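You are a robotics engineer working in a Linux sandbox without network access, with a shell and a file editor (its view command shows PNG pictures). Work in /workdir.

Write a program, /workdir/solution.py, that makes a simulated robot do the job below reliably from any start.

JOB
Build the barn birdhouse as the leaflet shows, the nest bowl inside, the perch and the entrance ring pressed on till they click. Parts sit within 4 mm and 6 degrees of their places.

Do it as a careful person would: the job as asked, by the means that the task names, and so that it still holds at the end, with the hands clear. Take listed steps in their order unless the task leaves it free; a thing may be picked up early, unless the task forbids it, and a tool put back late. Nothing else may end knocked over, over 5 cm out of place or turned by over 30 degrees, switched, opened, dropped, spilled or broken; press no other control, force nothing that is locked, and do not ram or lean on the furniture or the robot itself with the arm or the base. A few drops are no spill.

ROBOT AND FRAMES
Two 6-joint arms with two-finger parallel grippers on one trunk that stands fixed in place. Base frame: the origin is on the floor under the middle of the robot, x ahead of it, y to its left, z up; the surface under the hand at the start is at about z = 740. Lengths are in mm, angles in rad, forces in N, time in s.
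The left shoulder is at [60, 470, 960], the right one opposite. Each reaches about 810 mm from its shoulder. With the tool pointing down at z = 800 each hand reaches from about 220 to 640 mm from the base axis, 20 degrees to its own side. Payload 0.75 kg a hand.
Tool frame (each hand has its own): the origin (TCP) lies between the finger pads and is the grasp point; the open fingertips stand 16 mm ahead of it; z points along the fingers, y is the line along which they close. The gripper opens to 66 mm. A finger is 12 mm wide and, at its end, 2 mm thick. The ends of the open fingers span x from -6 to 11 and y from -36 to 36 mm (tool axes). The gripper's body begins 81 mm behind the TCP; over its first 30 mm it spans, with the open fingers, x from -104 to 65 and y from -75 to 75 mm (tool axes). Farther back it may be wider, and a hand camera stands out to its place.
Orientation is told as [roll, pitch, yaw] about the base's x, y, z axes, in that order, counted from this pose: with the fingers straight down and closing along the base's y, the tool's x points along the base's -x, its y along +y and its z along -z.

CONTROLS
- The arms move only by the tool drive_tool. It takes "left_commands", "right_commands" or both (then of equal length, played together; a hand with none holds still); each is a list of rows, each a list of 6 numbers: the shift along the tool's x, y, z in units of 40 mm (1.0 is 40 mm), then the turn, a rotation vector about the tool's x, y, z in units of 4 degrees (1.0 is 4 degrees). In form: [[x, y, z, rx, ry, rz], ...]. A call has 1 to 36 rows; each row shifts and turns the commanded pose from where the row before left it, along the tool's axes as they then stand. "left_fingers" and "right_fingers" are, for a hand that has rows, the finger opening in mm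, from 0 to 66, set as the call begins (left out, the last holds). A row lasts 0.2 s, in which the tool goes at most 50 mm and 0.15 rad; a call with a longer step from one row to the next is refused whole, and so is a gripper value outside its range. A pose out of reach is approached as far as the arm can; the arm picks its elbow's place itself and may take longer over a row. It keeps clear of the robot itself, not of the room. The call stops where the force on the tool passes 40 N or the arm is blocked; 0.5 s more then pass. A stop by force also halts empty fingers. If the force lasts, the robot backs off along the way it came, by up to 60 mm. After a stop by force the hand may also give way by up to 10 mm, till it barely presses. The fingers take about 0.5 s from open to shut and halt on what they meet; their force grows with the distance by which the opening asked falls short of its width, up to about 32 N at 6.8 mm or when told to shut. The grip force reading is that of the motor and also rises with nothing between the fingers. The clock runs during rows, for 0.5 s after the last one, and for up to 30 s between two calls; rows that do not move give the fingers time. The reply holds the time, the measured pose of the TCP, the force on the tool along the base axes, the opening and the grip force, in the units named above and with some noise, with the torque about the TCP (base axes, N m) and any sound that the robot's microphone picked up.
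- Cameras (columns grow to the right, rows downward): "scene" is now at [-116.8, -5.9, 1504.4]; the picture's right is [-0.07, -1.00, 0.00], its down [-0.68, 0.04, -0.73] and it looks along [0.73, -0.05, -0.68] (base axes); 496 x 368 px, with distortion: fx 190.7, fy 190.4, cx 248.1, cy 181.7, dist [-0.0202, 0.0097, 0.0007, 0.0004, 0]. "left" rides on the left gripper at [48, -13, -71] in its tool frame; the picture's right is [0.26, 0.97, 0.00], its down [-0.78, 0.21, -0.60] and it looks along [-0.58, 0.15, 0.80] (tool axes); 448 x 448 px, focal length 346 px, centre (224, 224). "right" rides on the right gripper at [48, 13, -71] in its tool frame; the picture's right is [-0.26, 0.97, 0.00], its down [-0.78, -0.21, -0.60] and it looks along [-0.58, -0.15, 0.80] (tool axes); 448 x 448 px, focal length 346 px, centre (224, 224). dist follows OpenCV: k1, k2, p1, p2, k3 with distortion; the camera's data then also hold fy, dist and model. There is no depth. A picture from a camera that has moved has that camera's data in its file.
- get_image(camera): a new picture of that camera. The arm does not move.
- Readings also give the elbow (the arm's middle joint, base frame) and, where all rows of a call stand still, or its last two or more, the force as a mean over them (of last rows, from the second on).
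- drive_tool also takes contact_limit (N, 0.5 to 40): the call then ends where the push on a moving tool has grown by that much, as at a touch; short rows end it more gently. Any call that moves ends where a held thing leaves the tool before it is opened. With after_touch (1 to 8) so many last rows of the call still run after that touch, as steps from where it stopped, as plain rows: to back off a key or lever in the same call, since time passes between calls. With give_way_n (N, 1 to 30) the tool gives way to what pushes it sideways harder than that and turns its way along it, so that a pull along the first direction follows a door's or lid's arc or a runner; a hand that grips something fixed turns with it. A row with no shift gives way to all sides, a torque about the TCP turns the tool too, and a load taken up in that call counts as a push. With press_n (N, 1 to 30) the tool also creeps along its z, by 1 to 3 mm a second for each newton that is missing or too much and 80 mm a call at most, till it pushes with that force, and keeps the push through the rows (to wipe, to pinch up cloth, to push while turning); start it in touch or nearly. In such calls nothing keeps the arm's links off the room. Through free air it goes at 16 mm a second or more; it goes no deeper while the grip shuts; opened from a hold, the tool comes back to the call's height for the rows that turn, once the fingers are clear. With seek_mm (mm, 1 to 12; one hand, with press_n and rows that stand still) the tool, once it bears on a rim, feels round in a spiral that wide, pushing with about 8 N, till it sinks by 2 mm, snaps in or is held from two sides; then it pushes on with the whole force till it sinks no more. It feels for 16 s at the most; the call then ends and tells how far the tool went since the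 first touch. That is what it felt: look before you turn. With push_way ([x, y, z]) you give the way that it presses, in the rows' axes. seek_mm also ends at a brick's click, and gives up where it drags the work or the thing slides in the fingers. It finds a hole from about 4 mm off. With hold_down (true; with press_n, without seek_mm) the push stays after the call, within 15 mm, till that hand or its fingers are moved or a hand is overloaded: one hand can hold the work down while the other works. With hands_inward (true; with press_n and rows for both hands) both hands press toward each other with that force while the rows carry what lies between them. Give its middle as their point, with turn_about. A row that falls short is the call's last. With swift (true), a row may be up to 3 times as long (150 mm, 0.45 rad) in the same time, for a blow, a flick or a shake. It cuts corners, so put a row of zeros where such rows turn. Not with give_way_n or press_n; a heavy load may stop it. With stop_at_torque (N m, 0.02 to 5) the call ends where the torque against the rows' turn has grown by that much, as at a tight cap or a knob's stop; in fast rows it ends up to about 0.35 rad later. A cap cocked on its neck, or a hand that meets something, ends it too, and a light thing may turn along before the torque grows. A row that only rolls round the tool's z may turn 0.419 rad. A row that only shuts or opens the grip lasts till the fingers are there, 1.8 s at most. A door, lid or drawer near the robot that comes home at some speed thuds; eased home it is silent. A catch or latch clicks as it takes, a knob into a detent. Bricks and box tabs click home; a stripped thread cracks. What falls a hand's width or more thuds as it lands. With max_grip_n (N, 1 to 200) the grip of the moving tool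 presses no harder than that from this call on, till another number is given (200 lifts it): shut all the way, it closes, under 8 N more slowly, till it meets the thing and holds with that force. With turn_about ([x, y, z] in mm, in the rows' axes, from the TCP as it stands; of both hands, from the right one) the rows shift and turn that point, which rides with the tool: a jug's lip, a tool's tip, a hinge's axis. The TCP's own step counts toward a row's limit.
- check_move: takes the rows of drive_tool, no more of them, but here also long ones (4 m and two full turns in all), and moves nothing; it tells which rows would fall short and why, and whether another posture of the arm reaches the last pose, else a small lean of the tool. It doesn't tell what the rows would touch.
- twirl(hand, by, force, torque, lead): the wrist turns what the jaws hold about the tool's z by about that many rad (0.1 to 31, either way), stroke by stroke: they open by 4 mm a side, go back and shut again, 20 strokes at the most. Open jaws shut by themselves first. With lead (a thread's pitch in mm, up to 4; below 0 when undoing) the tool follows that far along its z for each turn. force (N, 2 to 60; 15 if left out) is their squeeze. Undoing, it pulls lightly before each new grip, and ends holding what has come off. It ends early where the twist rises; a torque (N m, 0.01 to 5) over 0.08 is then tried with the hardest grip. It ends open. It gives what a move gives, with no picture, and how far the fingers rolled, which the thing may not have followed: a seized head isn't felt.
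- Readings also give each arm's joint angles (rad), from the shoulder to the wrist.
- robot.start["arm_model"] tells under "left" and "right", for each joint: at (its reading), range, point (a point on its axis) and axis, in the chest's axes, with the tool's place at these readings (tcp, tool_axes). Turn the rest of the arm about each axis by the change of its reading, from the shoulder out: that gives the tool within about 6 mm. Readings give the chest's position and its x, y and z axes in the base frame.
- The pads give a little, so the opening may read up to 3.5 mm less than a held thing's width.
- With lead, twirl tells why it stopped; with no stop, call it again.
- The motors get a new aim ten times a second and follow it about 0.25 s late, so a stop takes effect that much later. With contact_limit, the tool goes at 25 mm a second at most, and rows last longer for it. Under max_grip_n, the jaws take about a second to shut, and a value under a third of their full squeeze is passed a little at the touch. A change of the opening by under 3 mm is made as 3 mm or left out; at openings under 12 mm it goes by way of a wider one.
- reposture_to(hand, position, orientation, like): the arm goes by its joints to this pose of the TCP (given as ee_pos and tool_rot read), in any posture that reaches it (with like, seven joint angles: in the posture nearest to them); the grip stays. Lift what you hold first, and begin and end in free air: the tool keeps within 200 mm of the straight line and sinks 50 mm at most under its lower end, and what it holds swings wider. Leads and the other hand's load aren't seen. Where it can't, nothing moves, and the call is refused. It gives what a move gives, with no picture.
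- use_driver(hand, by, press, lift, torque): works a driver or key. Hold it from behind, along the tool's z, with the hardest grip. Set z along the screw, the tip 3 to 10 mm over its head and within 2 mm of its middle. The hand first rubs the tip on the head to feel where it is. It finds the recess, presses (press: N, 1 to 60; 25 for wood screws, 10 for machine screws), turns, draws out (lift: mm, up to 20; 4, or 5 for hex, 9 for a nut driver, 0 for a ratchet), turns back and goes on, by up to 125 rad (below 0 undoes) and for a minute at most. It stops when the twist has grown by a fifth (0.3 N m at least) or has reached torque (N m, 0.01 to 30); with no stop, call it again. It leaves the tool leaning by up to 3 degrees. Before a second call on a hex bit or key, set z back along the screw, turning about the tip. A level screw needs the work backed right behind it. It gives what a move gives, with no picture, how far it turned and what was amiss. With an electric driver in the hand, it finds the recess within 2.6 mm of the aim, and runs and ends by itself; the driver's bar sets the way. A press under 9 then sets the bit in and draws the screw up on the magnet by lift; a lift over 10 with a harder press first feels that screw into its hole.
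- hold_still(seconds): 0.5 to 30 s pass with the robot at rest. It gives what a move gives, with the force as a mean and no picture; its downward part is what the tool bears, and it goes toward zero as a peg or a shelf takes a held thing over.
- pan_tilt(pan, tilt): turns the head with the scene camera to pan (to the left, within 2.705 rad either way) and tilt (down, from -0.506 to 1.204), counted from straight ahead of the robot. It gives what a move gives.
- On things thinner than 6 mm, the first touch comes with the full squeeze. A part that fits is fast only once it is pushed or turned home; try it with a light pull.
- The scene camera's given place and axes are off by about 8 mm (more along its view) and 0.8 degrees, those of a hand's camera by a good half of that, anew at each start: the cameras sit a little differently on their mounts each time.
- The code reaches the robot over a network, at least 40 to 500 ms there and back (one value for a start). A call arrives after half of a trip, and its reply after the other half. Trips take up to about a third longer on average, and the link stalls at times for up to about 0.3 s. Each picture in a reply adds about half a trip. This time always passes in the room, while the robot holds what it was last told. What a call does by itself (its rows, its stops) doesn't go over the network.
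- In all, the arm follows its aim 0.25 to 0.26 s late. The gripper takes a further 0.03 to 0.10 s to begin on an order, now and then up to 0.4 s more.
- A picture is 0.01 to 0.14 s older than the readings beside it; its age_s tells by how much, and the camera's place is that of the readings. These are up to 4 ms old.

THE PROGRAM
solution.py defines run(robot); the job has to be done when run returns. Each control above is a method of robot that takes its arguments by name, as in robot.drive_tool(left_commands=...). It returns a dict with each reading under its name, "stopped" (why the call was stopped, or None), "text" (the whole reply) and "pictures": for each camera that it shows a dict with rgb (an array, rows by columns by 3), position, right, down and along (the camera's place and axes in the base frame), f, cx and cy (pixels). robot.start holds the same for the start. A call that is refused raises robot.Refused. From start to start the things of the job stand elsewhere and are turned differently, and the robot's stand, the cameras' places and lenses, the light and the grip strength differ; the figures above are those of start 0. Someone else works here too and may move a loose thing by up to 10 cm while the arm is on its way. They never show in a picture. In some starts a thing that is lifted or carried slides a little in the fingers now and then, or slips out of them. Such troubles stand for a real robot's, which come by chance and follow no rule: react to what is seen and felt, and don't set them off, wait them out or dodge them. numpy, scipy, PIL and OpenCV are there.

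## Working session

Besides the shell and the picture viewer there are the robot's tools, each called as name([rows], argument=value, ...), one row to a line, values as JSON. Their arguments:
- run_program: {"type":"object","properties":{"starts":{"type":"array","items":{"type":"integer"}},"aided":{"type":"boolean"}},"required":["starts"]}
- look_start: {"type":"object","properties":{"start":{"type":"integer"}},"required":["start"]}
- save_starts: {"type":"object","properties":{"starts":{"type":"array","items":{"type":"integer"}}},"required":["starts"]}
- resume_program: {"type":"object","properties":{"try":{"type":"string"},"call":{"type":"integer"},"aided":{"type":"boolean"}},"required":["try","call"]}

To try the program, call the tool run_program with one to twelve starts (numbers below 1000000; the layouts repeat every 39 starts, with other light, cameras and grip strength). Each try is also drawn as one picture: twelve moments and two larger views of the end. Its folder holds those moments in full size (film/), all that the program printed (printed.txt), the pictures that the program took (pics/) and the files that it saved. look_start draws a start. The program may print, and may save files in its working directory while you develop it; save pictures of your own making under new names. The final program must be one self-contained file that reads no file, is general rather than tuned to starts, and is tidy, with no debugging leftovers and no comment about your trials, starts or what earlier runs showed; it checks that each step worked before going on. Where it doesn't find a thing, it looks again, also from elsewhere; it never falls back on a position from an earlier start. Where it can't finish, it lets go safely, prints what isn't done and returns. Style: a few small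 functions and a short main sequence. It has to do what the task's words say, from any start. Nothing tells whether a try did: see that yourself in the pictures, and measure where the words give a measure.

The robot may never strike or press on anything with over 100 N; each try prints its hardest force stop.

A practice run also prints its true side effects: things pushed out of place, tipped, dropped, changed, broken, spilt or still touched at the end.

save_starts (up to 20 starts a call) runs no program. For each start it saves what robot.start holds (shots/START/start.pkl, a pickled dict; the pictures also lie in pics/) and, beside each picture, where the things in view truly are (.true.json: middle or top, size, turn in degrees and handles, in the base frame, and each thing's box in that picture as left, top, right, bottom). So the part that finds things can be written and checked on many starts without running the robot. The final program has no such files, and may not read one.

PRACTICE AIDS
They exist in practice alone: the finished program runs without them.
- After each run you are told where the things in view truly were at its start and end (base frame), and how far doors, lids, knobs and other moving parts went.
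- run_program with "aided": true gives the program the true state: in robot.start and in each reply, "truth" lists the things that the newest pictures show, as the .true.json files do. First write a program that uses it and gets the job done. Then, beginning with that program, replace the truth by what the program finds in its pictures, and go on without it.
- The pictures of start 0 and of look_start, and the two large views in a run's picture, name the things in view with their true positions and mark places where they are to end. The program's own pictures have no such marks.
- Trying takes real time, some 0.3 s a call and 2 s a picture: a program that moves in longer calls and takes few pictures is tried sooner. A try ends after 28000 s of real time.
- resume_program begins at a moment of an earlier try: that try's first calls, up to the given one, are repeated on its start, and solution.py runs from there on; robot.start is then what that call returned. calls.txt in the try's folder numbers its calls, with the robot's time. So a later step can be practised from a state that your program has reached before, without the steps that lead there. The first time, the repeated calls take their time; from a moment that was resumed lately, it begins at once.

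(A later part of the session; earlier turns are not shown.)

```bash
cd /workdir && cat src/s2_shapes.py; cat devrun.py; cat final.py
```

```text
# ---------------------------------------------------------------- the kit's shapes

UPRIGHT = spin(X, 90)
SLOPE = 30
EAVE = np.array([58, 105.4])
UPHILL = np.array([-np.cos(np.radians(SLOPE)), np.sin(np.radians(SLOPE))])
OUTWARD = np.array([UPHILL[1], -UPHILL[0]])
NOTCH, HOLE, PEG, TAB = 123.5, 88.3, 46.3, 12.6


def rect(width, height, x=0, y=0):
    return np.array([[-1, -1], [1, -1], [1, 1], [-1, 1]]) * [width / 2, height / 2] + [x, y]


def circle(radius, x=0, y=0, corners=28):
    angle = np.arange(corners) * 2 * np.pi / corners
    return np.c_[x + radius * np.cos(angle), y + radius * np.sin(angle)]


def mirrored(half):
    return np.vstack([half, (np.array(half) * [-1, 1])[::-1]])


def level(outline, z):
    return np.c_[outline, np.full(len(outline), float(z))]


class Shape:
    """Painted faces and sampled edges for the cameras, boxes for clearance."""

    def __init__(self, *boxes):
        self.faces, self.edges = [], np.zeros((0, 3, 3))
        self.boxes = np.array(boxes, float).reshape(-1, 2, 3)

    def edge(self, start, end, facing=np.zeros(3)):
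        count = max(1, round(norm(end - start) / 2))
        points = start + np.outer((np.arange(count) + .5) / count, end - start)
        rows = np.stack(np.broadcast_arrays(points, unit(end - start), facing), 1)
        self.edges = np.concatenate([self.edges, rows])

    def loop(self, corners):
        for start, end in zip(corners, np.roll(corners, -1, 0)):
            self.edge(start, end)
        return self

    def face(self, outline, z, paint, frame=EYE, holes=()):
        loops = [carry(frame, level(loop, z)) for loop in [outline, *holes]]
        self.faces.append((loops, paint))
        for corners in loops:
            self.loop(corners)
        return self

    def skirt(self, low, high, paint, frame=EYE):
        low, high = carry(frame, low), carry(frame, high)
        for i in range(len(low)):
            self.faces.append(([np.array([low[i - 1], low[i], high[i], high[i - 1]])], paint))
            before, after = unit(low[i - 1] - low[i - 2]), unit(low[i] - low[i - 1])
            rounded = before @ after > .9
            facing = unit(np.cross(before + after, high[i - 1] - low[i - 1]))
            self.edge(low[i - 1], high[i - 1], facing * rounded)
        return self

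    def prism(self, outline, z0, z1, paint, side=None, frame=EYE, holes=(), ends=((), ())):
        self.face(outline, z0, paint, frame, [*holes, *ends[0]])
        self.face(outline, z1, paint, frame, [*holes, *ends[1]])
        for loop in [outline, *holes]:
            self.skirt(level(loop, z0), level(loop, z1), side or paint, frame)
        return self

    def pit(self, outline, z0, z1, paint):
        return self.skirt(level(outline, z0), level(outline, z1), paint).face(outline, z1, paint)

    def decal(self, outline, paint, layer=1, holes=()):
        for side in (-1, 1):
            self.face(outline, side * (4 + .03 * layer), paint, UPRIGHT, holes)
        return self

    def hull(self):
        """Points on the boxes' surfaces, to test the clearance of a carried part."""
        grids = [itertools.product(*[np.linspace(a, b, 2 + int((b - a) / 14)) for a, b in box.T])
                 for box in self.boxes]
        return np.array(list(itertools.chain(*grids)))


def floor_shape():
    slots = [rect(72.7, 8.7, 0, s * 54) for s in (-1, 1)] + [rect(8.7, 56.7, s * 54) for s in (-1, 1)]
    shape = Shape([(-80, -100, -26), (80, 80, 0)])
    lawn, seat = rect(160, 180, 0, -10), circle(22.6)
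    shape.face(lawn, 0, "green", holes=slots + [seat]).pit(lawn, 0, -26, "wood")
    for slot in slots:
        shape.pit(slot, 0, -13, "shade")
    shape.pit(seat, 0, -14, "wood").face(rect(100, 100), .03, "wood", holes=[seat])
    return shape.face(rect(32, 41.6, 0, -79.2), .03, "wood")


def wall_shape():
    outline = mirrored([(27, -TAB), (28, 1 - TAB), (28, 0), (49.5, 0), (49.5, 103.5)])
    shape = Shape([(-49.5, -4, 0), (49.5, 4, 103.5)], [(-28, -4, -TAB), (28, 4, 0)])
    shape.prism(outline, -4, 4, "red", "white", UPRIGHT).decal(rect(35, 35, 0, 60.4), "white")
    for a in (-1, 1):
        shape.decal(rect(4.2, 103.5, a * 47.4, 51.75), "white")
        for b in (-1, 1):
            shape.decal(rect(14, 14, a * 8, 60.4 + b * 8), "navy", 2)
    return shape


def gable_shape(front):
    roof = [(0, 0), (17, 0), (17, 10), (18, 11), (31.7, 11), (32.7, 10), (32.7, 0), (58.3, 0)]
    half = [(35, -TAB), (36, 1 - TAB), (36, 0), (58, 0)]
    half += [EAVE + s * UPHILL + h * OUTWARD for s, h in roof] + [(7.5, NOTCH)]
    boxes = [[(-58, -4, 0), (58, 4, 108)], [(-36, -4, -TAB), (36, 4, 0)], [(-48, -4, 108), (48, 4, NOTCH)],
             [(7.5, -4, NOTCH), (40, 4, 133)], [(-40, -4, NOTCH), (-7.5, 4, 133)]]
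    if front:
        boxes += [[(-16, -10, HOLE - 16), (16, -4, HOLE + 16)], [(-3, -13, PEG - 3), (3, -4, PEG + 3)]]
    holes = [circle(14, 0, HOLE)] if front else []
    shape = Shape(*boxes).prism(mirrored(half), -4, 4, "red", "white", UPRIGHT, holes)
    for side in (-1, 1):
        shape.decal(rect(4.6, 104, side * 55.7, 52), "white")
    if front:
        shape.prism(circle(17.1, 0, HOLE), 4.03, 10, "wood", frame=UPRIGHT, holes=holes)
        shape.prism(circle(3, 0, PEG, 16), 4.03, 12.8, "wood", frame=UPRIGHT)
    return shape


def panel_shape():
    holes = [rect(9.7, 16.3, side * 54.2, 4.2) for side in (-1, 1)]
    return Shape([(-76, -4, -37), (76, 4, 37)]).prism(rect(152, 74), -4, 4, "navy", None, UPRIGHT, holes)


def beam_shape():
    shape = Shape([(-7, -76, 0), (7, 76, 24)], [(-7, -49, -4), (7, 49, 0)], [(-5, -5, 24), (5, 5, 35)])
    shape.prism(rect(14, 152), 0, 24, "white").pit(rect(14, 98), 0, -4, "white")
    return shape.prism(rect(10, 10), 24.03, 35, "wood")


def cupola_shape():
    socket = rect(10.8, 10.8)
    shape = Shape([(-14, -14, 0), (14, 14, 28)], [(-5, -5, 28), (5, 5, 35)])
    shape.prism(rect(28, 28), 0, 28, "white", ends=([socket], [])).pit(socket, 0, 11, "shade")
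    return shape.prism(rect(10, 10), 28.03, 35, "wood")


def hat_shape():
    socket, slot = rect(10.6, 10.6), rect(12.8, 6.6)
    shape = Shape([(-19, -19, 0), (19, 19, 7.5)], [(-13, -13, 7.5), (13, 13, 23.5)])
    shape.prism(rect(38, 38), 0, 7.5, "teal", ends=([socket], [])).pit(socket, 0, 7.5, "deep")
    shape.prism(rect(26, 26), 7.53, 23.5, "teal", ends=([], [slot]))
    return shape.pit(slot, 23.5, 10.5, "deep")


def vane_shape():
    outline = [(4.2, -12.7), (6, -10.9), (6, 0), (9, 0), (9, 3.7), (7, 6.7), (16.5, 14.8), (17.8, 29),
               (23.6, 31.7), (16.7, 40.3), (11.5, 40.5), (7, 33), (4.2, 23.5), (-6, 24), (-13, 33),
               (-17.5, 38.7), (-25.4, 32.5), (-23.7, 18.3), (-14.8, 13.4), (-7, 6.7), (-9, 3.7), (-9, 0),
               (-6, 0), (-6, -10.9), (-4.2, -12.7)]
    shape = Shape([(-25, -3, 13), (23, 3, 40)], [(-9, -3, 0), (9, 3, 13)], [(-6, -3, -12.7), (6, 3, 0)])
    return shape.prism(np.array(outline), -3, 3, "yellow", frame=UPRIGHT)


def ring_shape():
    shape = Shape([(-24, -10, -6), (24, 10, 6)], [(-10, -24, -6), (10, 24, 6)], [(-18, -18, -6), (18, 18, 6)])
    return shape.prism(circle(24), -6, 6, "white", holes=[circle(17.3)])


def perch_shape():
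    rim, socket, cap = circle(6.5, corners=20), circle(3.3, corners=16), circle(5, corners=20)
    shape = Shape([(-6, -6, -18), (6, 6, 18)]).face(rim, -18, "yellow", holes=[socket])
    shape.skirt(level(rim, -18), level(rim, 16.5), "yellow").pit(socket, -18, -8, "ochre")
    return shape.skirt(level(rim, 16.5), level(cap, 18), "yellow").face(cap, 18, "yellow")


def bowl_shape():
    foot, rim, lining = circle(21.3), circle(27.8), circle(18.7)
    shape = Shape([(-26, -12, 13), (26, 12, 34)], [(-12, -26, 13), (12, 26, 34)], [(-20, -20, 0), (20, 20, 34)])
    shape.faces += Shape().skirt(level(lining, 5), level(rim * .96, 34.3), "brown").faces
    shape.skirt(level(foot, 13), level(foot, 0), "brown").face(lining, 5, "lining")
    return shape.skirt(level(foot, 13), level(rim, 34.3), "brown").loop(level(rim, 34.3))


def finger_section(opening, side, z):
    """The four corners of a finger's cross-section at z in the tool's frame."""
    share = (16 - z) / 51
    back, front, inner, outer = np.array([-1.2, 8.8, 0, 1.8]) + share * np.array([-18.2, 10.1, 4.9, 22.6])
    corners = np.array([(back, inner), (front, inner), (front, outer), (back, outer)])
    return level((corners + [0, opening / 2]) * [1, side], z)


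def fingers_shape(opening):
    shape = Shape()
    for side in (-1, 1):
        tip, middle, root = [finger_section(opening, side, z) for z in (16, -30, -62)]
        shape.skirt(tip, middle, "black").face(tip[:, :2], 16, "black")
        shape.faces += Shape().skirt(middle, root, "black").faces
    return shape


def board_shape():
    """The project board with its racks, the table under it and the leaflet behind it."""
    shape = Shape([(-999, -999, -99), (999, 999, -6)], [(-170, -400, -6), (170, 400, 0)])
    shape.face(rect(340, 800), 0, "board")
    for name, size in RACKS.items():
        x, y = RACKED[name][:2, 3]
        shape.prism(rect(*size, x, y), .03, 12, "wood")
        shape.boxes = np.r_[shape.boxes, [level(rect(*size, x, y), 0)[[0, 2]] + [[0, 0, 0], [0, 0, 12]]]]
    steps = [[(near + 28 * k, -20 - half, 67 * k - 6), (400, half - 20, 67 * k + 61)]
             for k in range(4) for near, half in ((200, 230), (218, 310))]
    shape.boxes = np.r_[shape.boxes, steps]
    return shape


def joined(frames):
    """One shape of several parts at these poses."""
    shape = Shape()
    for name, frame in frames.items():
        part = SHAPES[name]
        shape.faces += [([carry(frame, loop) for loop in loops], paint) for loops, paint in part.faces]
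        shape.edges = np.r_[shape.edges, part.edges @ frame[:3, :3].T + np.outer([1, 0, 0], frame[:3, 3])]
    return shape


BOARD = 746
RACKED = {name: shift(x, y, z) @ spin(Z, yaw) for name, x, y, z, yaw in [
    ("far wall", 30, 322, TAB, -90), ("near wall", 30, 178, TAB, -90),
    ("flower gable", 130, 325, TAB, -90), ("front gable", 130, 180, TAB, -90),
    ("first panel", 60, -255, 37, -90), ("second panel", 130, -255, 37, -90), ("vane", -25, -202, 12.7, 90)]}
RACKS = {"far wall": (25, 73), "near wall": (25, 73), "flower gable": (25, 89), "front gable": (25, 89),
         "first panel": (25, 169), "second panel": (25, 169), "vane": (23, 29)}
SHAPES = {
    "floor": floor_shape(), "bowl": bowl_shape(), "far wall": wall_shape(), "near wall": wall_shape(),
    "flower gable": gable_shape(False), "front gable": gable_shape(True), "perch": perch_shape(),
    "ring": ring_shape(), "beam": beam_shape(), "first panel": panel_shape(), "second panel": panel_shape(),
    "cupola": cupola_shape(), "hat": hat_shape(), "vane": vane_shape(), "board": board_shape()}
"""dev wrapper: logging, overlays, checkpoints"""
import sys,os,pickle,time,copy,traceback
sys.path.insert(0,'/workdir')
import bird, cv2; cv2.setNumThreads(1)
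from bird import *
del run
np.set_printoptions(precision=2,suppress=True,linewidth=190)
class Proxy:
    def __init__(s,robot,n=0): s._r=robot; s.n=n; s.start=robot.start; s.Refused=robot.Refused; s.t=0; s.last=None
    def __getattr__(s,k):
        f=getattr(s._r,k)
        def call(**kw):
            s.n+=1; r=f(**kw); s.t=r.get('time',s.t); s.last=r
            if r.get('stopped') or r.get('heard') or 'out of reach' in r.get('text',''): log('  !!',k,r.get('stopped'),r.get('heard'),r['text'][:260].replace('\n',' | '))
            if k!='get_image':
                h='left' if 'left_commands' in kw or kw.get('hand')=='left' else 'right'
                print(s.n,f'{s.t:.1f}',k,h,len(kw.get(h+'_commands',[])),np.round(r[h+'_ee_pos'],1),'F',np.round(r[h+'_ft_force'],0),'w',r[h+'_gripper_width'],'q',np.round(backward(h,read_pose(r,h)),3).tolist(),file=CALLF,flush=True)
            return r
        return call
P=[None]; SH=[0]
def log(*a):
    print(f'[{P[0].n} {P[0].t:.0f}s]',*a,file=LOGF,flush=True)
bird.log=log
def snap(world):
    w=copy.copy(world); w.state=world.state.copy(); w.cover=world.cover.astype(np.float64).copy()
    for k in ('parent','base','read','opening'): setattr(w,k,dict(getattr(world,k)))
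    w.blocked=list(getattr(world,"blocked",[]))
    return w
_take=Eyes.take
def take(s,camera):
    _take(s,camera); SH[0]=P[0].n
    s.rec=dict(n=P[0].n,data=P[0].last['pictures'][camera],camera=camera,cast=s.cast[camera].copy(),before=snap(s.world),fits=[],truth=P[0].last.get('truth'),mount=s.mount)
    dump(s)
def dump(s):
    s.rec['after']=snap(s.world); pickle.dump(s.rec,open(f'look_{s.rec["n"]:04d}.pkl','wb'))
Eyes.take=take
_measure=Eyes.measure
def measure(s,name,*a,**k):
    s.last=None; p0=s.world.pose(name,s.eye) if name in s.world.parent else None
    ok=_measure(s,name,*a,**k); f=s.last
    if f is not None:
        g=gap(p0,f.frame)
        log(f'    {s.eye[0]} {name}: {"ok" if ok else "NO"} q{f.quality:.2f} f{f.fill:.2f} n{f.count} s{f.surprise:.1f} d{g[0]:.1f}/{g[1]:.1f}'+(f' x{-s.scale}' if s.scale else ''))
        s.rec['fits'].append((name,f.frame,ok,f.quality)); dump(s)
    return ok
Eyes.measure=measure
_spot=Eyes.spot
def spot(s,name,*a,**k):
    t=time.time(); ok=_spot(s,name,*a,**k)
    if ok:
        F=s.world.pose(name); log(f'    {s.eye[0]} spot {name}: {F[:3,3].round(0)} yaw {np.degrees(np.arctan2(F[1,0],F[0,0])):.0f} ({time.time()-t:.1f}s)')
        s.rec['fits'].append((name,s.world.pose(name,s.eye),ok,0)); dump(s)
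    return ok
Eyes.spot=spot
def checkpoint(b,tag=''):
    r=b.robot; b.robot=b.eyes.robot=None
    for a in b.arms.values(): a.robot=None
    pickle.dump(b,open(f'ck_{r.n:04d}.pkl','wb')); attach(b,r); log('== checkpoint',tag)
def attach(b,r):
    b.robot=b.eyes.robot=r
    for a in b.arms.values(): a.robot=r
def begin(robot,n=0):
    global LOGF,CALLF
    CALLF=open('moves.txt','w'); LOGF=open('log.txt','w'); P[0]=Proxy(robot,n); return P[0]
def resume(robot,folder,n):
    r=begin(robot,n); b=pickle.load(open(f'/workdir/runs/{folder}/ck_{n:04d}.pkl','rb')); attach(b,r)
    for a in b.arms.values():
        if not hasattr(a,'sag'): a.sag=a.lags.mean(0); a.drag=DRAG; a.unladen=a.sag
    if not hasattr(b.world,"blocked"): b.world.blocked=[]
    if not hasattr(b,'places'): b.places={'floor':EYE,**{n:b.world.base[n] for n in b.world.known() if b.world.parent[n]=='floor'}}
    return b

def whole(robot,folder=None,n=0,upto=None,before=None):
    if folder: b=resume(robot,folder,n)
    else: b=Builder(begin(robot))
    try:
        if before: before(b)
        if not folder: b.survey(); checkpoint(b,'survey')
        for name in PARTS:
            if name in b.places and (name not in PINCHES or name in b.snapped): continue
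            b.mount(name); checkpoint(b,name)
            if name==upto: print('UPTO',name); return
        b.return_board()
        print('ALL DONE',b.review())
    except Exception as e: log(traceback.format_exc()); print('FAILED',repr(e))
    try: b.retire()
    except Exception as e: log(traceback.format_exc()); print('RETIRE FAILED',repr(e))
"""bird.py -> final_solution.py without the dev logging"""
import ast,re,build
src=open('/workdir/bird.py').read()
src=re.sub(r'\n    def report\(self, tag\):\n.*\n','',src)
src=re.sub(r'return log\(.*\n','return\n',src)
src=re.sub(r'\n *(log\(|self\.report\(|self\.last, self\.scale =).*','',src)
src=src.replace('fitting = self.f = Fitting','fitting = Fitting')
src=re.sub(r'(\S)\n\n(# -{20,})',r'\1\n\n\n\2',src)
src=re.sub(r'(\S)\n\n(def run\()',r'\1\n\n\n\2',src)
ast.parse(src); assert not re.search(r'(?<![.\w])log\((?!red|blue)',src)
open('/workdir/final_solution.py','w').write(src); print(len(src.splitlines()),'lines; longest',max(map(len,src.splitlines())))
```

```bash
cd /workdir && cat src/s6_arm.py src/s7_eyes.py
```

```text
# ---------------------------------------------------------------- moving an arm

PARK = {"left": np.array([-.25, -.45, 1.95, 0, 1.45, 0]), "right": np.array([.25, -.45, 1.95, 0, 1.45, 0])}
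DRAG = np.array([2.5, 16.8, 6.6, 2.3, 3.6, 2.6]) / 1000
LADEN = np.array([0, -.03, -.005, 0, 0, 0])
ROW_UNITS = np.repeat([40, np.radians(4)], 3)
OPEN = 66
GRIPPING, WEIGHTS = shift(PAD) @ spin(X, 180), np.array([1, 1, .3, 18, 18, 18])


def read_pose(reply, hand):
    turn = Rotation.from_euler("xyz", reply[hand + "_tool_rot"]).as_matrix()
    return pose(turn @ DOWN, reply[hand + "_ee_pos"])


def rows_between(first, second, mm):
    """Joint rows from the first posture (left out) to the second, about mm apart."""
    count = 1 + int(np.abs((second - first) * LEVERS.clip(300)).max() / mm)
    return np.linspace(first, second, count + 1)[1:]


def route(room, start, goal, opening, load=None, margin=22):
    """Postures joined by straight joint moves that keep clear of everything, the wider the better."""
    ends = np.minimum(room.clearance([start, goal], opening, load) - 2, margin)

    def toll(first, second):
        rows, total = rows_between(first, second, 18), 0
        need = [end + .1 * norm((rows - joints) * LEVERS, axis=1) for end, joints in zip(ends, (start, goal))]
        need = np.minimum(np.minimum(*need), margin)
        for k in range(min(3, len(rows)))[::-1]:
            clear = room.clearance(rows[k::3], opening, load)
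            if (clear < need[k::3]).any():
                return np.inf
            total += (np.maximum(22 - clear, 0) ** 2).sum() * .2
        return total

    def raised(joints):
        tool = forward(room.hand, joints)
        ways = [Z * 60, Z * 140, Z * 50 - tool[:3, 2] * 50, Z * 110 - tool[:3, 2] * 90, -tool[:3, 2] * 70]
        ways += [Z * 25 + way * 35 for way in (X, -X, Y, -Y)] * bool(room.clearance(joints, opening, load) < 12)
        return [*backward(room.hand, [shift(way) @ tool for way in ways]), joints - [0, .15, 0, 0, 0, 0],
                joints - [0, .4, -.15, 0, 0, 0]]

    rng = np.random.default_rng(0)
    vias = raised(start) + raised(goal) + [PARK[room.hand]]
    vias += [start + (goal - start) * rng.uniform(0, 1, 6) + rng.normal([0, -.3, .1, 0, 0, 0], .25) for _ in range(30)]
    vias = [via for via in vias if leeway(via) > 0 and room.clearance(via, opening, load)[0] > 8]
    nodes = np.array([start, goal] + vias)
    length = norm((nodes[:, None] - nodes) * LEVERS, axis=2) + 40
    queue, done = [(0, 0, [0], True)], set()
    while queue:
        bound, cost, way, checked = heapq.heappop(queue)
        if way[-1] in done or bound == np.inf:
            continue
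        if not checked:
            extra = toll(*nodes[way[-2:]])
            heapq.heappush(queue, (bound + extra, cost + extra, way, True))
        elif way[-1] == 1:
            return nodes[way]
        else:
            done.add(way[-1])
            for node, total in enumerate(cost + length[way[-1]]):
                heapq.heappush(queue, (total + length[node, 1] - 40, total, way + [node], False))
    if margin > 8:
        return route(room, start, goal, opening, load, margin - 8)
    raise Trouble(f"the {room.hand} arm finds no free way")


class Arm:
    """Drives one arm in true joint angles, making up for the friction in its soft joints."""

    def __init__(self, robot, world, hand):
        self.robot, self.world, self.hand = robot, world, hand
        self.sag, self.drag, self.sense = np.array([0, -.004, -.001, 0, 0, 0]), DRAG, np.zeros(6)
        self.command, self.load, self.heard = read_pose(robot.start, hand), None, ""
        self.note(robot.start)
        self.aim = self.joints()

    def joints(self):
        return self.world.joints(self.hand)

    def tool(self):
        return forward(self.hand, self.joints())

    def note(self, reply):
        for hand in HANDS:
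            self.world.read[hand] = backward(hand, read_pose(reply, hand))
            self.world.opening[hand] = reply[hand + "_gripper_width"]
        self.reply = reply

    def send(self, commands, fingers=None):
        """Plays rows of commanded joint angles."""
        zero = self.joints() - self.world.read[self.hand]
        poses, rows = [self.command], []
        for target in forward(self.hand, np.atleast_2d(commands) - zero):
            mm, degrees = gap(poses[-1], target)
            for left in range(1 + int(max(mm / 46, degrees / 8.2)), 0, -1):
                rows.append(np.rint(to_twist(inv(poses[-1]) @ target) / left / ROW_UNITS * 400) / 400)
                poses.append(poses[-1] @ to_pose(rows[-1] * ROW_UNITS))
        grip = {} if fingers is None else {self.hand + "_fingers": float(fingers)}
        for first in range(0, len(rows), 36):
            chunk = np.array(rows[first:first + 36]).tolist()
            self.note(self.robot.drive_tool(**{self.hand + "_commands": chunk}, **grip))
            self.heard += str(self.reply.get("heard", ""))
            self.command = poses[first + len(chunk)]
            if self.reply["stopped"]:
                self.command, self.aim = read_pose(self.reply, self.hand), self.joints()
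                self.sense = np.zeros(6)
                raise Trouble(f"the {self.hand} arm was stopped")
            if "out of reach" in self.reply["text"]:
                self.command, self.aim = read_pose(self.reply, self.hand), self.joints()
                raise Trouble(f"the {self.hand} arm fell short")

    def lead(self, joints):
        """The command that takes the joints on to these angles, across their dead bands."""
        moving = np.abs(joints - self.aim) * LEVERS > .2
        self.sense, self.aim = np.where(moving, [np.sign(joints - self.aim), joints], [self.sense, self.aim])
        return joints + self.sag + self.sense * self.drag

    def learn(self, goal):
        """Corrects sag and drag by where the joints came to rest after a free move."""
        short = np.clip(goal - self.joints(), -.02, .02)
        self.sag = self.sag + short * [.35, .6, .4, .35, .35, .3]
        self.drag = np.clip(self.drag + np.clip(short * self.sense, -.004, .004) * .1, DRAG * .4, DRAG * 1.7)

    def follow(self, rows, fingers=None, free=True):
        """Plays rows of joint angles. A move in touch goes on from the last aim, a free one from where the arm is."""
        if free:
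            self.aim, self.sense = self.joints(), np.zeros(6)
        commands = [self.lead(joints) for joints in rows]
        self.send(commands + commands[-1:], fingers)
        if free:
            self.learn(rows[-1])

    def supple(self, tools, tip, weights):
        """Joint rows for tool poses with the sticky shoulder at rest; the other joints keep the tip on its way."""
        rows = backward(self.hand, tools)
        slope = weights[:, None] * (adjoint(inv(tools[-1] @ tip)) @ screws(self.hand, rows[-1]))
        way = np.insert(-np.linalg.lstsq(np.delete(slope, 1, 1), slope[:, 1], rcond=None)[0], 1, 1)
        give = .04 / np.abs(way).max()
        return rows + np.outer(np.clip(self.joints()[1] - rows[:, 1], -give, give), way)

    def settle(self, tool, within, tip=GRIPPING, weights=WEIGHTS):
        """Runs up to a pose along the tip's axis, again and again till the tip (in the tool's frame) is in place."""
        def miss(joints):
            return to_twist(inv(tool @ tip) @ forward(self.hand, joints) @ tip)
        tools = np.array([tool @ tip @ shift(0, 0, back) @ inv(tip) for back in (4, 4, 2, 0)])
        for turn, limit in enumerate(within * np.linspace(1, 1.8, 7)):
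            rows = self.supple(tools, tip, weights)
            resting = norm(miss(rows[-1]) * weights) < limit * .6 and abs(rows[-1, 1] - self.joints()[1]) < .0003
            self.follow(rows if resting else backward(self.hand, tools[-1:]))
            log('      settle', int(resting), miss(self.joints()) * [1, 1, 1, 57, 57, 57], round(1000 * (self.joints() - backward(self.hand, tool))[1], 1))
            left = miss(self.joints())
            if norm(left * weights) < limit * (resting or within > .7) or turn and norm(left[:3]) > 7:
                return

    def line(self, tool, mm):
        distance, degrees = gap(self.tool(), tool)
        count = 1 + int(max(distance, degrees * 3) / mm)
        rows = backward(self.hand, [between(self.tool(), tool, (k + 1) / count) for k in range(count)])
        if leeway(rows).min() < -.07 or np.abs(np.diff(np.r_[[self.joints()], rows], axis=0)).max() > .6:
            raise Trouble(f"the {self.hand} arm can't go straight there")
        return rows

    def glide(self, tool, mm=10, fingers=None, free=True):
        self.follow(self.line(tool, mm), fingers, free)

    def haul(self, way):
        """Draws what the hand grips along a way, leading the soft arm by as much as it takes."""
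        start, lead = self.tool(), np.zeros(3)
        for _ in range(9):
            miss = start[:3, 3] + way - self.tool()[:3, 3]
            log('      haul', miss, lead, self.reply[self.hand + '_ft_force'])
            if miss @ unit(way) < 4:
                return
            leads = np.linspace(lead, lead + unit(miss) * min(norm(miss), 16), 6)[1:]
            self.follow(backward(self.hand, [shift(lead) @ start for lead in leads]), free=False)
            lead = leads[-1]

    def carried(self):
        return carry(self.world.pose(self.load, self.hand), HULLS[self.load]) if self.load else None

    def travel(self, goal, fingers=None):
        """Goes round everything to a posture, slowly where it passes close and after a stop by force."""
        if leeway(goal) < -.06:
            raise Trouble(f"the {self.hand} arm does not reach that far")
        bulk = max(self.world.opening[self.hand], fingers or 0), self.carried()
        for pace in np.array([1, .5, .3]) * {None: 19, "floor": 10}.get(self.load, 14):
            room = Room(self.world, self.hand, [self.load])
            way = route(room, self.joints(), goal, *bulk)
            rows = np.vstack([rows_between(a, b, pace * np.clip(min(a[2], b[2]), .4, 1)) for a, b in zip(way, way[1:])])
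            rows = rows[(room.clearance(rows, *bulk) < 22) | (np.arange(len(rows))[::-1] % 2 == 0)]
            braking = [rows[-2] * (1 - share) + rows[-1] * share for share in (.65, .9, 1)] if len(rows) > 1 else rows
            with contextlib.suppress(Trouble):
                return self.follow(np.vstack([rows[:-1], braking]), fingers)
        raise Trouble(f"the {self.hand} arm is held up")

    def park(self):
        if norm((self.joints() - PARK[self.hand]) * LEVERS) > 40:
            self.travel(PARK[self.hand])

    def grip(self, opening):
        """Sets the fingers, again if that is stopped. Gives the width that they reach."""
        self.heard = ""
        for _ in range(3):
            self.aim, self.sense = self.joints(), np.zeros(6)
            with contextlib.suppress(Trouble):
                self.send([self.aim + self.sag] * 4, opening)
                break
        return self.world.opening[self.hand]


HULLS = {name: shape.hull() for name, shape in SHAPES.items() if name != "board"}

# ---------------------------------------------------------------- looking and finding

def rests(lift, step, span, lying=EYE):
    return [shift(0, 0, lift) @ spin(Z, yaw) @ lying for yaw in range(0, span, step)]


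# For things that lie about: their paint, the area it shows (mm2) and the ways they may rest.
LOOSE = {
    "board": ("red", (5000, 90000), [EYE]),
    "floor": ("green", (2500, 45000), rests(26, 15, 360)),
    "bowl": ("brown", (500, 5000), rests(0, 1, 1)),
    "ring": ("white", (300, 2600), rests(6, 1, 1)),
    "perch": ("yellow", (130, 900), rests(6.5, 15, 360, spin(Y, 90))),
    "beam": ("white", (700, 7500), rests(4, 10, 180) + rests(7, 10, 360, spin(Y, 90))),
    "cupola": ("white", (300, 2600), rests(0, 15, 90)),
    "hat": ("teal", (400, 3000), rests(0, 15, 180)),
}
STOCK = joined({name: RACKED[name] for name in RACKED if "wall" in name or "gable" in name})
REACH = np.repeat([1, 60], 3)


class Eyes:
    """Takes pictures and keeps the world up to date with them."""

    def __init__(self, robot, world):
        self.robot, self.world = robot, world
        self.cast = {camera: np.zeros(3) for camera in (*HANDS, "scene")}
        self.mount = {}
        for hand in HANDS:
            self.mount[hand] = inv(read_pose(robot.start, hand)) @ Picture(robot.start["pictures"][hand], 0).told
            world.put(hand + " eye", hand, self.mount[hand], spread(4.5, .45))

    def take(self, camera):
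        world = self.world
        self.picture = Picture(self.robot.get_image(camera=camera)["pictures"][camera], self.cast[camera])
        self.eye = camera + " eye"
        if camera in HANDS:
            world.read[camera] = backward(camera, self.picture.told @ inv(self.mount[camera]))
        else:
            world.put(self.eye, None, self.picture.told, spread(7, .8))
        bare = self.backdrop(None)[1].astype(int) == PAINT["board"]
        if bare.sum() > 8000:
            self.cast[camera] += (np.median(self.picture.tint[bare], 0) - MEAN[PAINT["board"]]) * [.15, .4, .4]

    def backdrop(self, without):
        """Rendering of everything known but one thing."""
        world, view = self.world, inv(self.world.pose(self.eye))
        names = [name for name in world.known() + list(HANDS) if name != without]
        near, paints = self.picture.render([(world.shape(name), view @ world.pose(name)) for name in names])
        for hand in HANDS:
            centres, radii = spheres(hand, world.joints(hand)[None], 0)
            for centre, radius in zip(carry(view, centres[0]), radii * .9):
                if radius > 0 and centre[2] > radius * 1.5:
                    place = tuple(self.picture.project(centre).astype(int).tolist())
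                    cv2.circle(near, place, int(radius * self.picture.focal / centre[2]), 1 / centre[2], -1)
        return near, paints

    def fit(self, name, backdrop, shape=None, slack=0, start=np.zeros(6)):
        return Fit(self.picture, shape or self.world.shape(name), self.world.pose(name, self.eye),
                   self.world.doubt(name, self.eye) + slack, backdrop, start)

    def measure(self, name, far=True):
        """Refines a thing's pose on the last picture, if need be allowing for a far slip. False if it isn't there."""
        backdrop, slack, trials = self.backdrop(name), self.world.slack(name), []
        sizes, ways = np.linalg.eigh(slack * np.outer(REACH, REACH))
        starts = [ways[:, k] * sizes[k] ** .5 * share / REACH for k in (-1, -2) for share in (4, -4)]
        tries = [(0, .3, np.zeros(6)), (2.5, .44, np.zeros(6))] + [(6, .51, start) for start in [np.zeros(6), *starts]]
        for scale, least, start in tries[:None if far else 1]:
            fit = self.fit(name, backdrop, slack=slack * scale ** 2, start=start)
            sound = fit.count >= (50 if scale else 20) and fit.fill > (.3 if scale else .15) and fit.surprise < 7
            trials.append(((fit.quality - least) * sound, -len(trials), fit, scale))
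            if max(trials)[0] > (.17 if len(trials) < 3 else .06) or trials[0][2].count < 12:
                break
        margin, _, fit, scale = max(trials)
        self.last, self.scale = fit, _
        if margin > 0:
            self.world.loosen(name, slack * scale ** 2)
            self.world.fuse(name, self.eye, fit)
        return margin > 0

    def in_view(self, name):
        centre = carry(self.world.pose(name, self.eye), SHAPES[name].boxes[0].mean(0))
        return 30 < centre[2] < 480 and self.picture.inside(self.picture.project(centre), 0)

    def measure_all(self, names):
        return [name for name in names if name != "board" and self.in_view(name) and self.measure(name, far=False)]

    def ground(self, pixel, z):
        camera = self.world.pose(self.eye)
        ray = camera[:3, :3] @ self.picture.rays(pixel)
        return camera[:3, 3] + ray * (z - camera[2, 3]) / min(ray[2], -.05)

    def blobs(self, name, backdrop):
        """Patches of a thing's paint that nothing known accounts for."""
        paint, (least, most), _ = LOOSE[name]
        taken = cv2.dilate(np.uint8(backdrop[1] >= PAINT["wood"]), np.ones((5, 5))) > 0
        mask = np.uint8((self.picture.classes == PAINT[paint]) & ~taken)
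        mask = cv2.morphologyEx(mask, cv2.MORPH_OPEN, np.ones((2, 2)))
        merged = cv2.dilate(mask, np.ones((13, 13) if name in ("board", "floor") else (3, 3)))
        count, labels = cv2.connectedComponents(merged)
        found = []
        for blob in [(labels == k) & (mask > 0) for k in range(1, count) if (labels == k).sum() > 25]:
            place = self.ground(np.argwhere(blob).mean(0)[::-1], BOARD + 15)
            area = blob.sum() * (carry(inv(self.world.pose(self.eye)), place)[2] / self.picture.focal) ** 2
            if least < area < most and 190 < place[0] < 800 and -720 < place[1] < 560:
                found.append((area, place, blob))
        return sorted(found, key=lambda item: -item[0])[:5]

    def overlay(self, name, shape, frame, blob, backdrop):
        """Slides a resting shape under a blob. Gives how well the two agree, and the pose."""
        view, middle, agree = inv(self.world.pose(self.eye)), np.argwhere(blob).mean(0)[::-1], 0
        for _ in range(2):
            near, paints = self.picture.render([(shape, view @ frame)], backdrop)
            shown = (paints.astype(int) == PAINT[LOOSE[name][0]]) & (near > backdrop[0])
            shown &= (paints % 1 < .25) | (LOOSE[name][0] != "white")
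            if not shown.any():
                return 0, frame
            centre = np.argwhere(shown).mean(0)[::-1]
            frame = shift(self.ground(middle, BOARD + 15) - self.ground(centre, BOARD + 15)) @ frame
            shown = np.roll(shown, np.rint(middle - centre).astype(int), (1, 0))
            agree = (shown & blob).sum() / (shown | blob).sum()
        return agree, frame

    def rest(self, name, frame, mm, degrees):
        """Notes a thing as lying on the board, on the table, or tilted over the board's edge."""
        sink, tilt, ground = .4, .3, "board" if name == "floor" else None
        if name not in ("board", "floor"):
            hull = carry(inv(self.world.pose("board")) @ frame, HULLS[name])
            beyond = (np.abs(hull[:, :2]) - [170, 400]).max(1)
            drop = 6 if beyond.min() > 4 else 2 if beyond.max() > -4 else 0
            frame = shift(0, 0, -drop - hull[:, 2].min()) @ frame
            sink, tilt, ground = (2.5, 8, None) if drop == 2 else (.7, .7, None if drop else "board")
        turn = adjoint(pose(frame[:3, :3].T))
        cover = turn @ spread((mm, mm, sink), (tilt, tilt, degrees)) @ turn.T
        self.world.put(name, ground, inv(self.world.pose(ground)) @ frame, cover)

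    def guesses(self, name, shape, backdrop):
        """Resting poses under the patches of a thing's paint, each with how well it covers its patch."""
        for _, place, blob in self.blobs(name, backdrop):
            if name in ("board", "floor") or not (blob[[1, -2]].any() or blob[:, [1, -2]].any()):
                middle = shift(place[:2] - (name == "board") * np.array([80, 250]), BOARD)
                laid = [self.overlay(name, shape, middle @ rest, blob, backdrop) for rest in LOOSE[name][2]]
                laid.sort(key=lambda item: -item[0])
                yield from [item for item in laid[:6] if item[0] > max(.3, laid[0][0] * .6)]

    def spot(self, name):
        """Searches the whole of the last picture for a loose thing. One that isn't found keeps its last place."""
        world = self.world
        former = world.pose(name) if name in world.parent else None
        mounted = {part: world.base[part] for part, holder in world.parent.items() if holder == name}
        shape = STOCK if name == "board" else joined({name: EYE, **mounted})
        world.forget(name)
        backdrop, trials = self.backdrop(name), []
        guesses = list(self.guesses(name, shape, backdrop))
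        if name == "floor" and mounted:
            guesses += [(1, shift(x, y, 0) @ former) for x, y in itertools.product((0, -40, 40), repeat=2)]
        if name == "beam":
            guesses += [(agree, frame @ shift(Y * y)) for agree, frame in guesses[:4] for y in (-40, 40)]
        for agree, frame in guesses:
            self.rest(name, frame, 15 if name in ("board", "floor") else 6, 2 if name == "board" else 8)
            fit = self.fit(name, backdrop, shape)
            alone = self.picture.render([(shape, fit.frame)])[0]
            whole = self.picture.inside(self.picture.project(carry(fit.frame, shape.edges[:, 0])), 0).mean()
            whole *= (alone > backdrop[0]).sum() / ((alone > 0).sum() + 1)
            sure = min(1, fit.count / 40, whole / .8, fit.fill / .5)
            trials.append((fit.quality * sure + agree * .15, fit, frame))
            world.forget(name)
        score, fit, frame = max(trials, key=lambda trial: trial[0], default=(0, None, None))
        log('spot score', name, round(score, 2))
        found = score > (.62 if LOOSE[name][0] == "white" else .5)
        if found:
            self.rest(name, frame, 25, 12)
            world.fuse(name, self.eye, fit)
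        elif former is not None:
            self.rest(name, former, 8, 4)
        return found

    def glimpses(self, name):
        """Places on the last picture where a thing that isn't found may be."""
        return [place for _, place, _ in self.blobs(name, self.backdrop(name))[:2]]
```

```bash
cd /workdir && cat lg.sh ev.sh; for s in 125 126 130 131 132 136 138 139 146 149 153 155; do echo == $s; grep -h "clinch\|pinching" runs/032_start$s/log.txt | cut -c1-220; done
```

```text
#!/bin/bash
# lg.sh run from to : log without rack measurements
awk -v a=${2:-0} -v b=${3:-99999} '{ if (match($0,/^\[[0-9]+/)) n=substr($0,2,RLENGTH-1)+0; if (n>=a && n<=b) print }' /workdir/runs/$1/log.txt | cut -c1-${W:-200} | grep -v "${X:-zzzz}" | sed -e 's/  */ /g'
#!/bin/bash
# ev.sh run from to: events only
X='\] \+[lrs] \|settle\|sight\|hover\|slide\|in hand\|checkpoint\|^ \|^Trace' ./lg.sh $1 ${2:-0} ${3:-9999} | cut -c1-${C:-120}
== 125
[312 746s] pinching (np.float64(3.0), 0, 'right')
[320 780s] clinch right [ 0.26 -0.   -0.97] 43.0 snap 27.3 [-0.41  0.16  0.15  0.99  0.12 -0.17]
[350 851s] pinching (np.float64(-2.5357109919461442), 1, 'left')
[357 872s] clinch left [ 0.57  0.   -0.82] 19.3 snap 27.2 [-2.58  1.44  1.42 -0.56 -0.31 -0.44]
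== 126
[356 824s] pinching (np.float64(3.0), 0, 'right')
[364 858s] clinch right [ 0.26 -0.   -0.97] 42.9 snap 23.1 [ 0.6   0.98  0.33  0.58  0.15 -0.26]
[393 925s] pinching (np.float64(2.2063200305548727), 2, 'left')
[401 945s] clinch left [ 0.57  0.   -0.82] 19.8  24.8 [-0.63  0.88 -0.65 -0.4  -0.05  0.05]
[403 949s] pinching (np.float64(-2.833341161996186), 1, 'left')
[408 958s] clinch left [ 0.64  0.   -0.77] 19.4 snap 26.4 [ 0.23  0.74  0.52  0.73 -0.04  0.08]
== 130
[349 735s] pinching (np.float64(3.0), 1, 'right')
[358 767s] clinch right [ 0.26 -0.   -0.97] 43.0 snap 32.0 [ 0.07 -0.3   0.09  0.6   0.45 -0.13]
[383 820s] pinching (np.float64(2.6666666666666665), 2, 'left')
[388 833s] clinch left [ 0.57  0.   -0.82] 19.3 snap 30.5 [-1.4   0.95  1.18 -0.03 -0.15 -0.26]
== 131
[342 755s] pinching (np.float64(3.0), 0, 'right')
[351 787s] clinch right [ 0.26 -0.   -0.97] 42.9 snap 31.3 [ 0.12  0.15 -0.19  0.54  0.53 -0.13]
[378 844s] pinching (np.float64(2.6666666666666665), 2, 'left')
[383 857s] clinch left [ 0.57  0.   -0.82] 19.2 snap 30.3 [ 0.11  1.15  0.41 -0.41 -0.11  0.48]
== 132
[397 867s] pinching (np.float64(3.0), 0, 'right')
[406 901s] clinch right [ 0.26 -0.   -0.97] 33.7  1.0 [-0.43 -1.38 -0.06  0.19 -0.04  0.27]
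[410 912s] pinching (np.float64(-1.0), 0, 'right')
[415 927s] clinch right [ 0.26 -0.   -0.97] 34.1  0.8 [ 0.49 -1.03 -0.44  0.24  0.05  0.14]
[419 939s] pinching (np.float64(-1.0), 0, 'right')
[424 953s] clinch right [ 0.26 -0.   -0.97] 34.5  1.8 [ 0.38 -1.11  0.12  0.58  0.11  0.06]
[428 965s] pinching (np.float64(-1.0), 0, 'right')
[434 981s] clinch right [ 0.26 -0.   -0.97] 34.1  0.5 [-0.2  -0.19 -0.23  0.14  0.02 -0.05]
    if not self.clinch(name, HANDS):
  File "/workdir/bird.py", line 1771, in clinch
== 136
[303 706s] pinching (np.float64(3.0), 1, 'right')
[312 740s] clinch right [ 0.26 -0.   -0.97] 42.9 snap 31.4 [ 0.5  -0.   -1.18  0.32  0.21 -0.14]
[340 798s] pinching (np.float64(2.6666666666666665), 2, 'left')
[348 817s] clinch left [ 0.57  0.   -0.82] 19.4 snap 30.9 [-0.56  0.5  -0.2  -0.45  0.05  0.01]
== 138
[462 1094s] pinching (np.float64(3.0), 0, 'right')
[471 1130s] clinch right [ 0.26 -0.   -0.97] 42.9 snap 30.0 [ 0.99  1.25 -0.01 -0.04  0.26 -0.3 ]
[499 1196s] pinching (np.float64(2.6666666666666665), 3, 'left')
[505 1214s] clinch left [ 0.57  0.   -0.82] 19.2 snap 30.3 [-0.4  -0.25  0.76  0.39 -0.22 -0.16]
== 139
[400 887s] pinching (np.float64(3.0), 0, 'right')
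[410 922s] clinch right [ 0.26 -0.   -0.97] 43.0 snap 27.9 [0.8  0.31 0.41 0.1  0.27 0.02]
[437 979s] pinching (np.float64(2.1286462432595314), 2, 'left')
[444 995s] clinch left [ 0.64  0.   -0.77] 19.4  27.5 [-0.42  0.7   1.63 -0.4  -0.05  0.04]
[446 999s] pinching (np.float64(-2.0162113343317687), 2, 'left')
[453 1010s] clinch left [ 0.57  0.   -0.82] 19.6  26.6 [-1.39  0.48 -1.19  0.44 -0.22 -0.29]
[469 1035s] pinching (np.float64(-3.404897835689302), 3, 'left')
[475 1048s] clinch left [ 0.57  0.   -0.82] 19.6  29.3 [-1.25  0.24  0.06  0.27 -0.22  0.04]
[477 1051s] pinching (np.float64(-3.324325816688888), 3, 'left')
[484 1062s] clinch left [ 0.57  0.   -0.82] 19.4 snap 29.0 [-0.55  0.4  -0.4   0.4  -0.1  -0.  ]
== 146
[379 771s] pinching (np.float64(3.0), 0, 'right')
[386 801s] clinch right [ 0.26 -0.   -0.97] 42.8 snap 31.6 [ 0.57  1.25  0.11 -0.07  0.24  0.07]
[413 857s] pinching (np.float64(2.7704475040857677), 2, 'left')
[419 872s] clinch left [ 0.64  0.   -0.77] 19.0 snap 30.3 [-0.5  -0.38 -0.38 -0.31 -0.02  0.07]
== 149
[752 1573s] pinching (np.float64(3.0), 0, 'right')
[760 1601s] clinch right [ 0.26 -0.   -0.97] 43.1 snap 27.9 [ 0.69 -0.23  0.67  0.14  0.24 -0.02]
[788 1663s] pinching (np.float64(3.0), 2, 'left')
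[794 1680s] clinch left [ 0.64  0.   -0.77] 19.3 snap 26.9 [-1.27 -0.13 -1.8  -0.02 -0.03 -0.4 ]
== 153
[463 1038s] pinching (np.float64(3.0), 1, 'right')
[473 1073s] clinch right [ 0.26 -0.   -0.97] 43.0 snap 31.5 [ 0.94  0.69 -0.12  0.17  0.33 -0.2 ]
[498 1129s] pinching (np.float64(1.128446109878027), 2, 'left')
[504 1145s] clinch left [ 0.64  0.   -0.77] 19.3 snap 29.8 [-0.39  0.04 -0.34 -0.19 -0.12 -0.17]
== 155
[359 717s] pinching (np.float64(3.0), 0, 'right')
[370 752s] clinch right [ 0.26 -0.   -0.97] 43.0 snap 29.8 [-1.13  0.39  0.57  0.14  0.32 -0.36]
[400 815s] pinching (np.float64(-3.054383009771366), 0, 'left')
[405 827s] clinch left [ 0.77  0.   -0.64] 40.8  0.1 [ -0.56  -7.65 -11.19   2.93  -0.19   0.15]
[407 831s] pinching (np.float64(-2.350513792906097), 1, 'left')
[417 848s] clinch left [ 0.57  0.   -0.82] 19.2 snap 30.9 [-1.49  0.81  0.47 -0.22 -0.21 -0.03]
```

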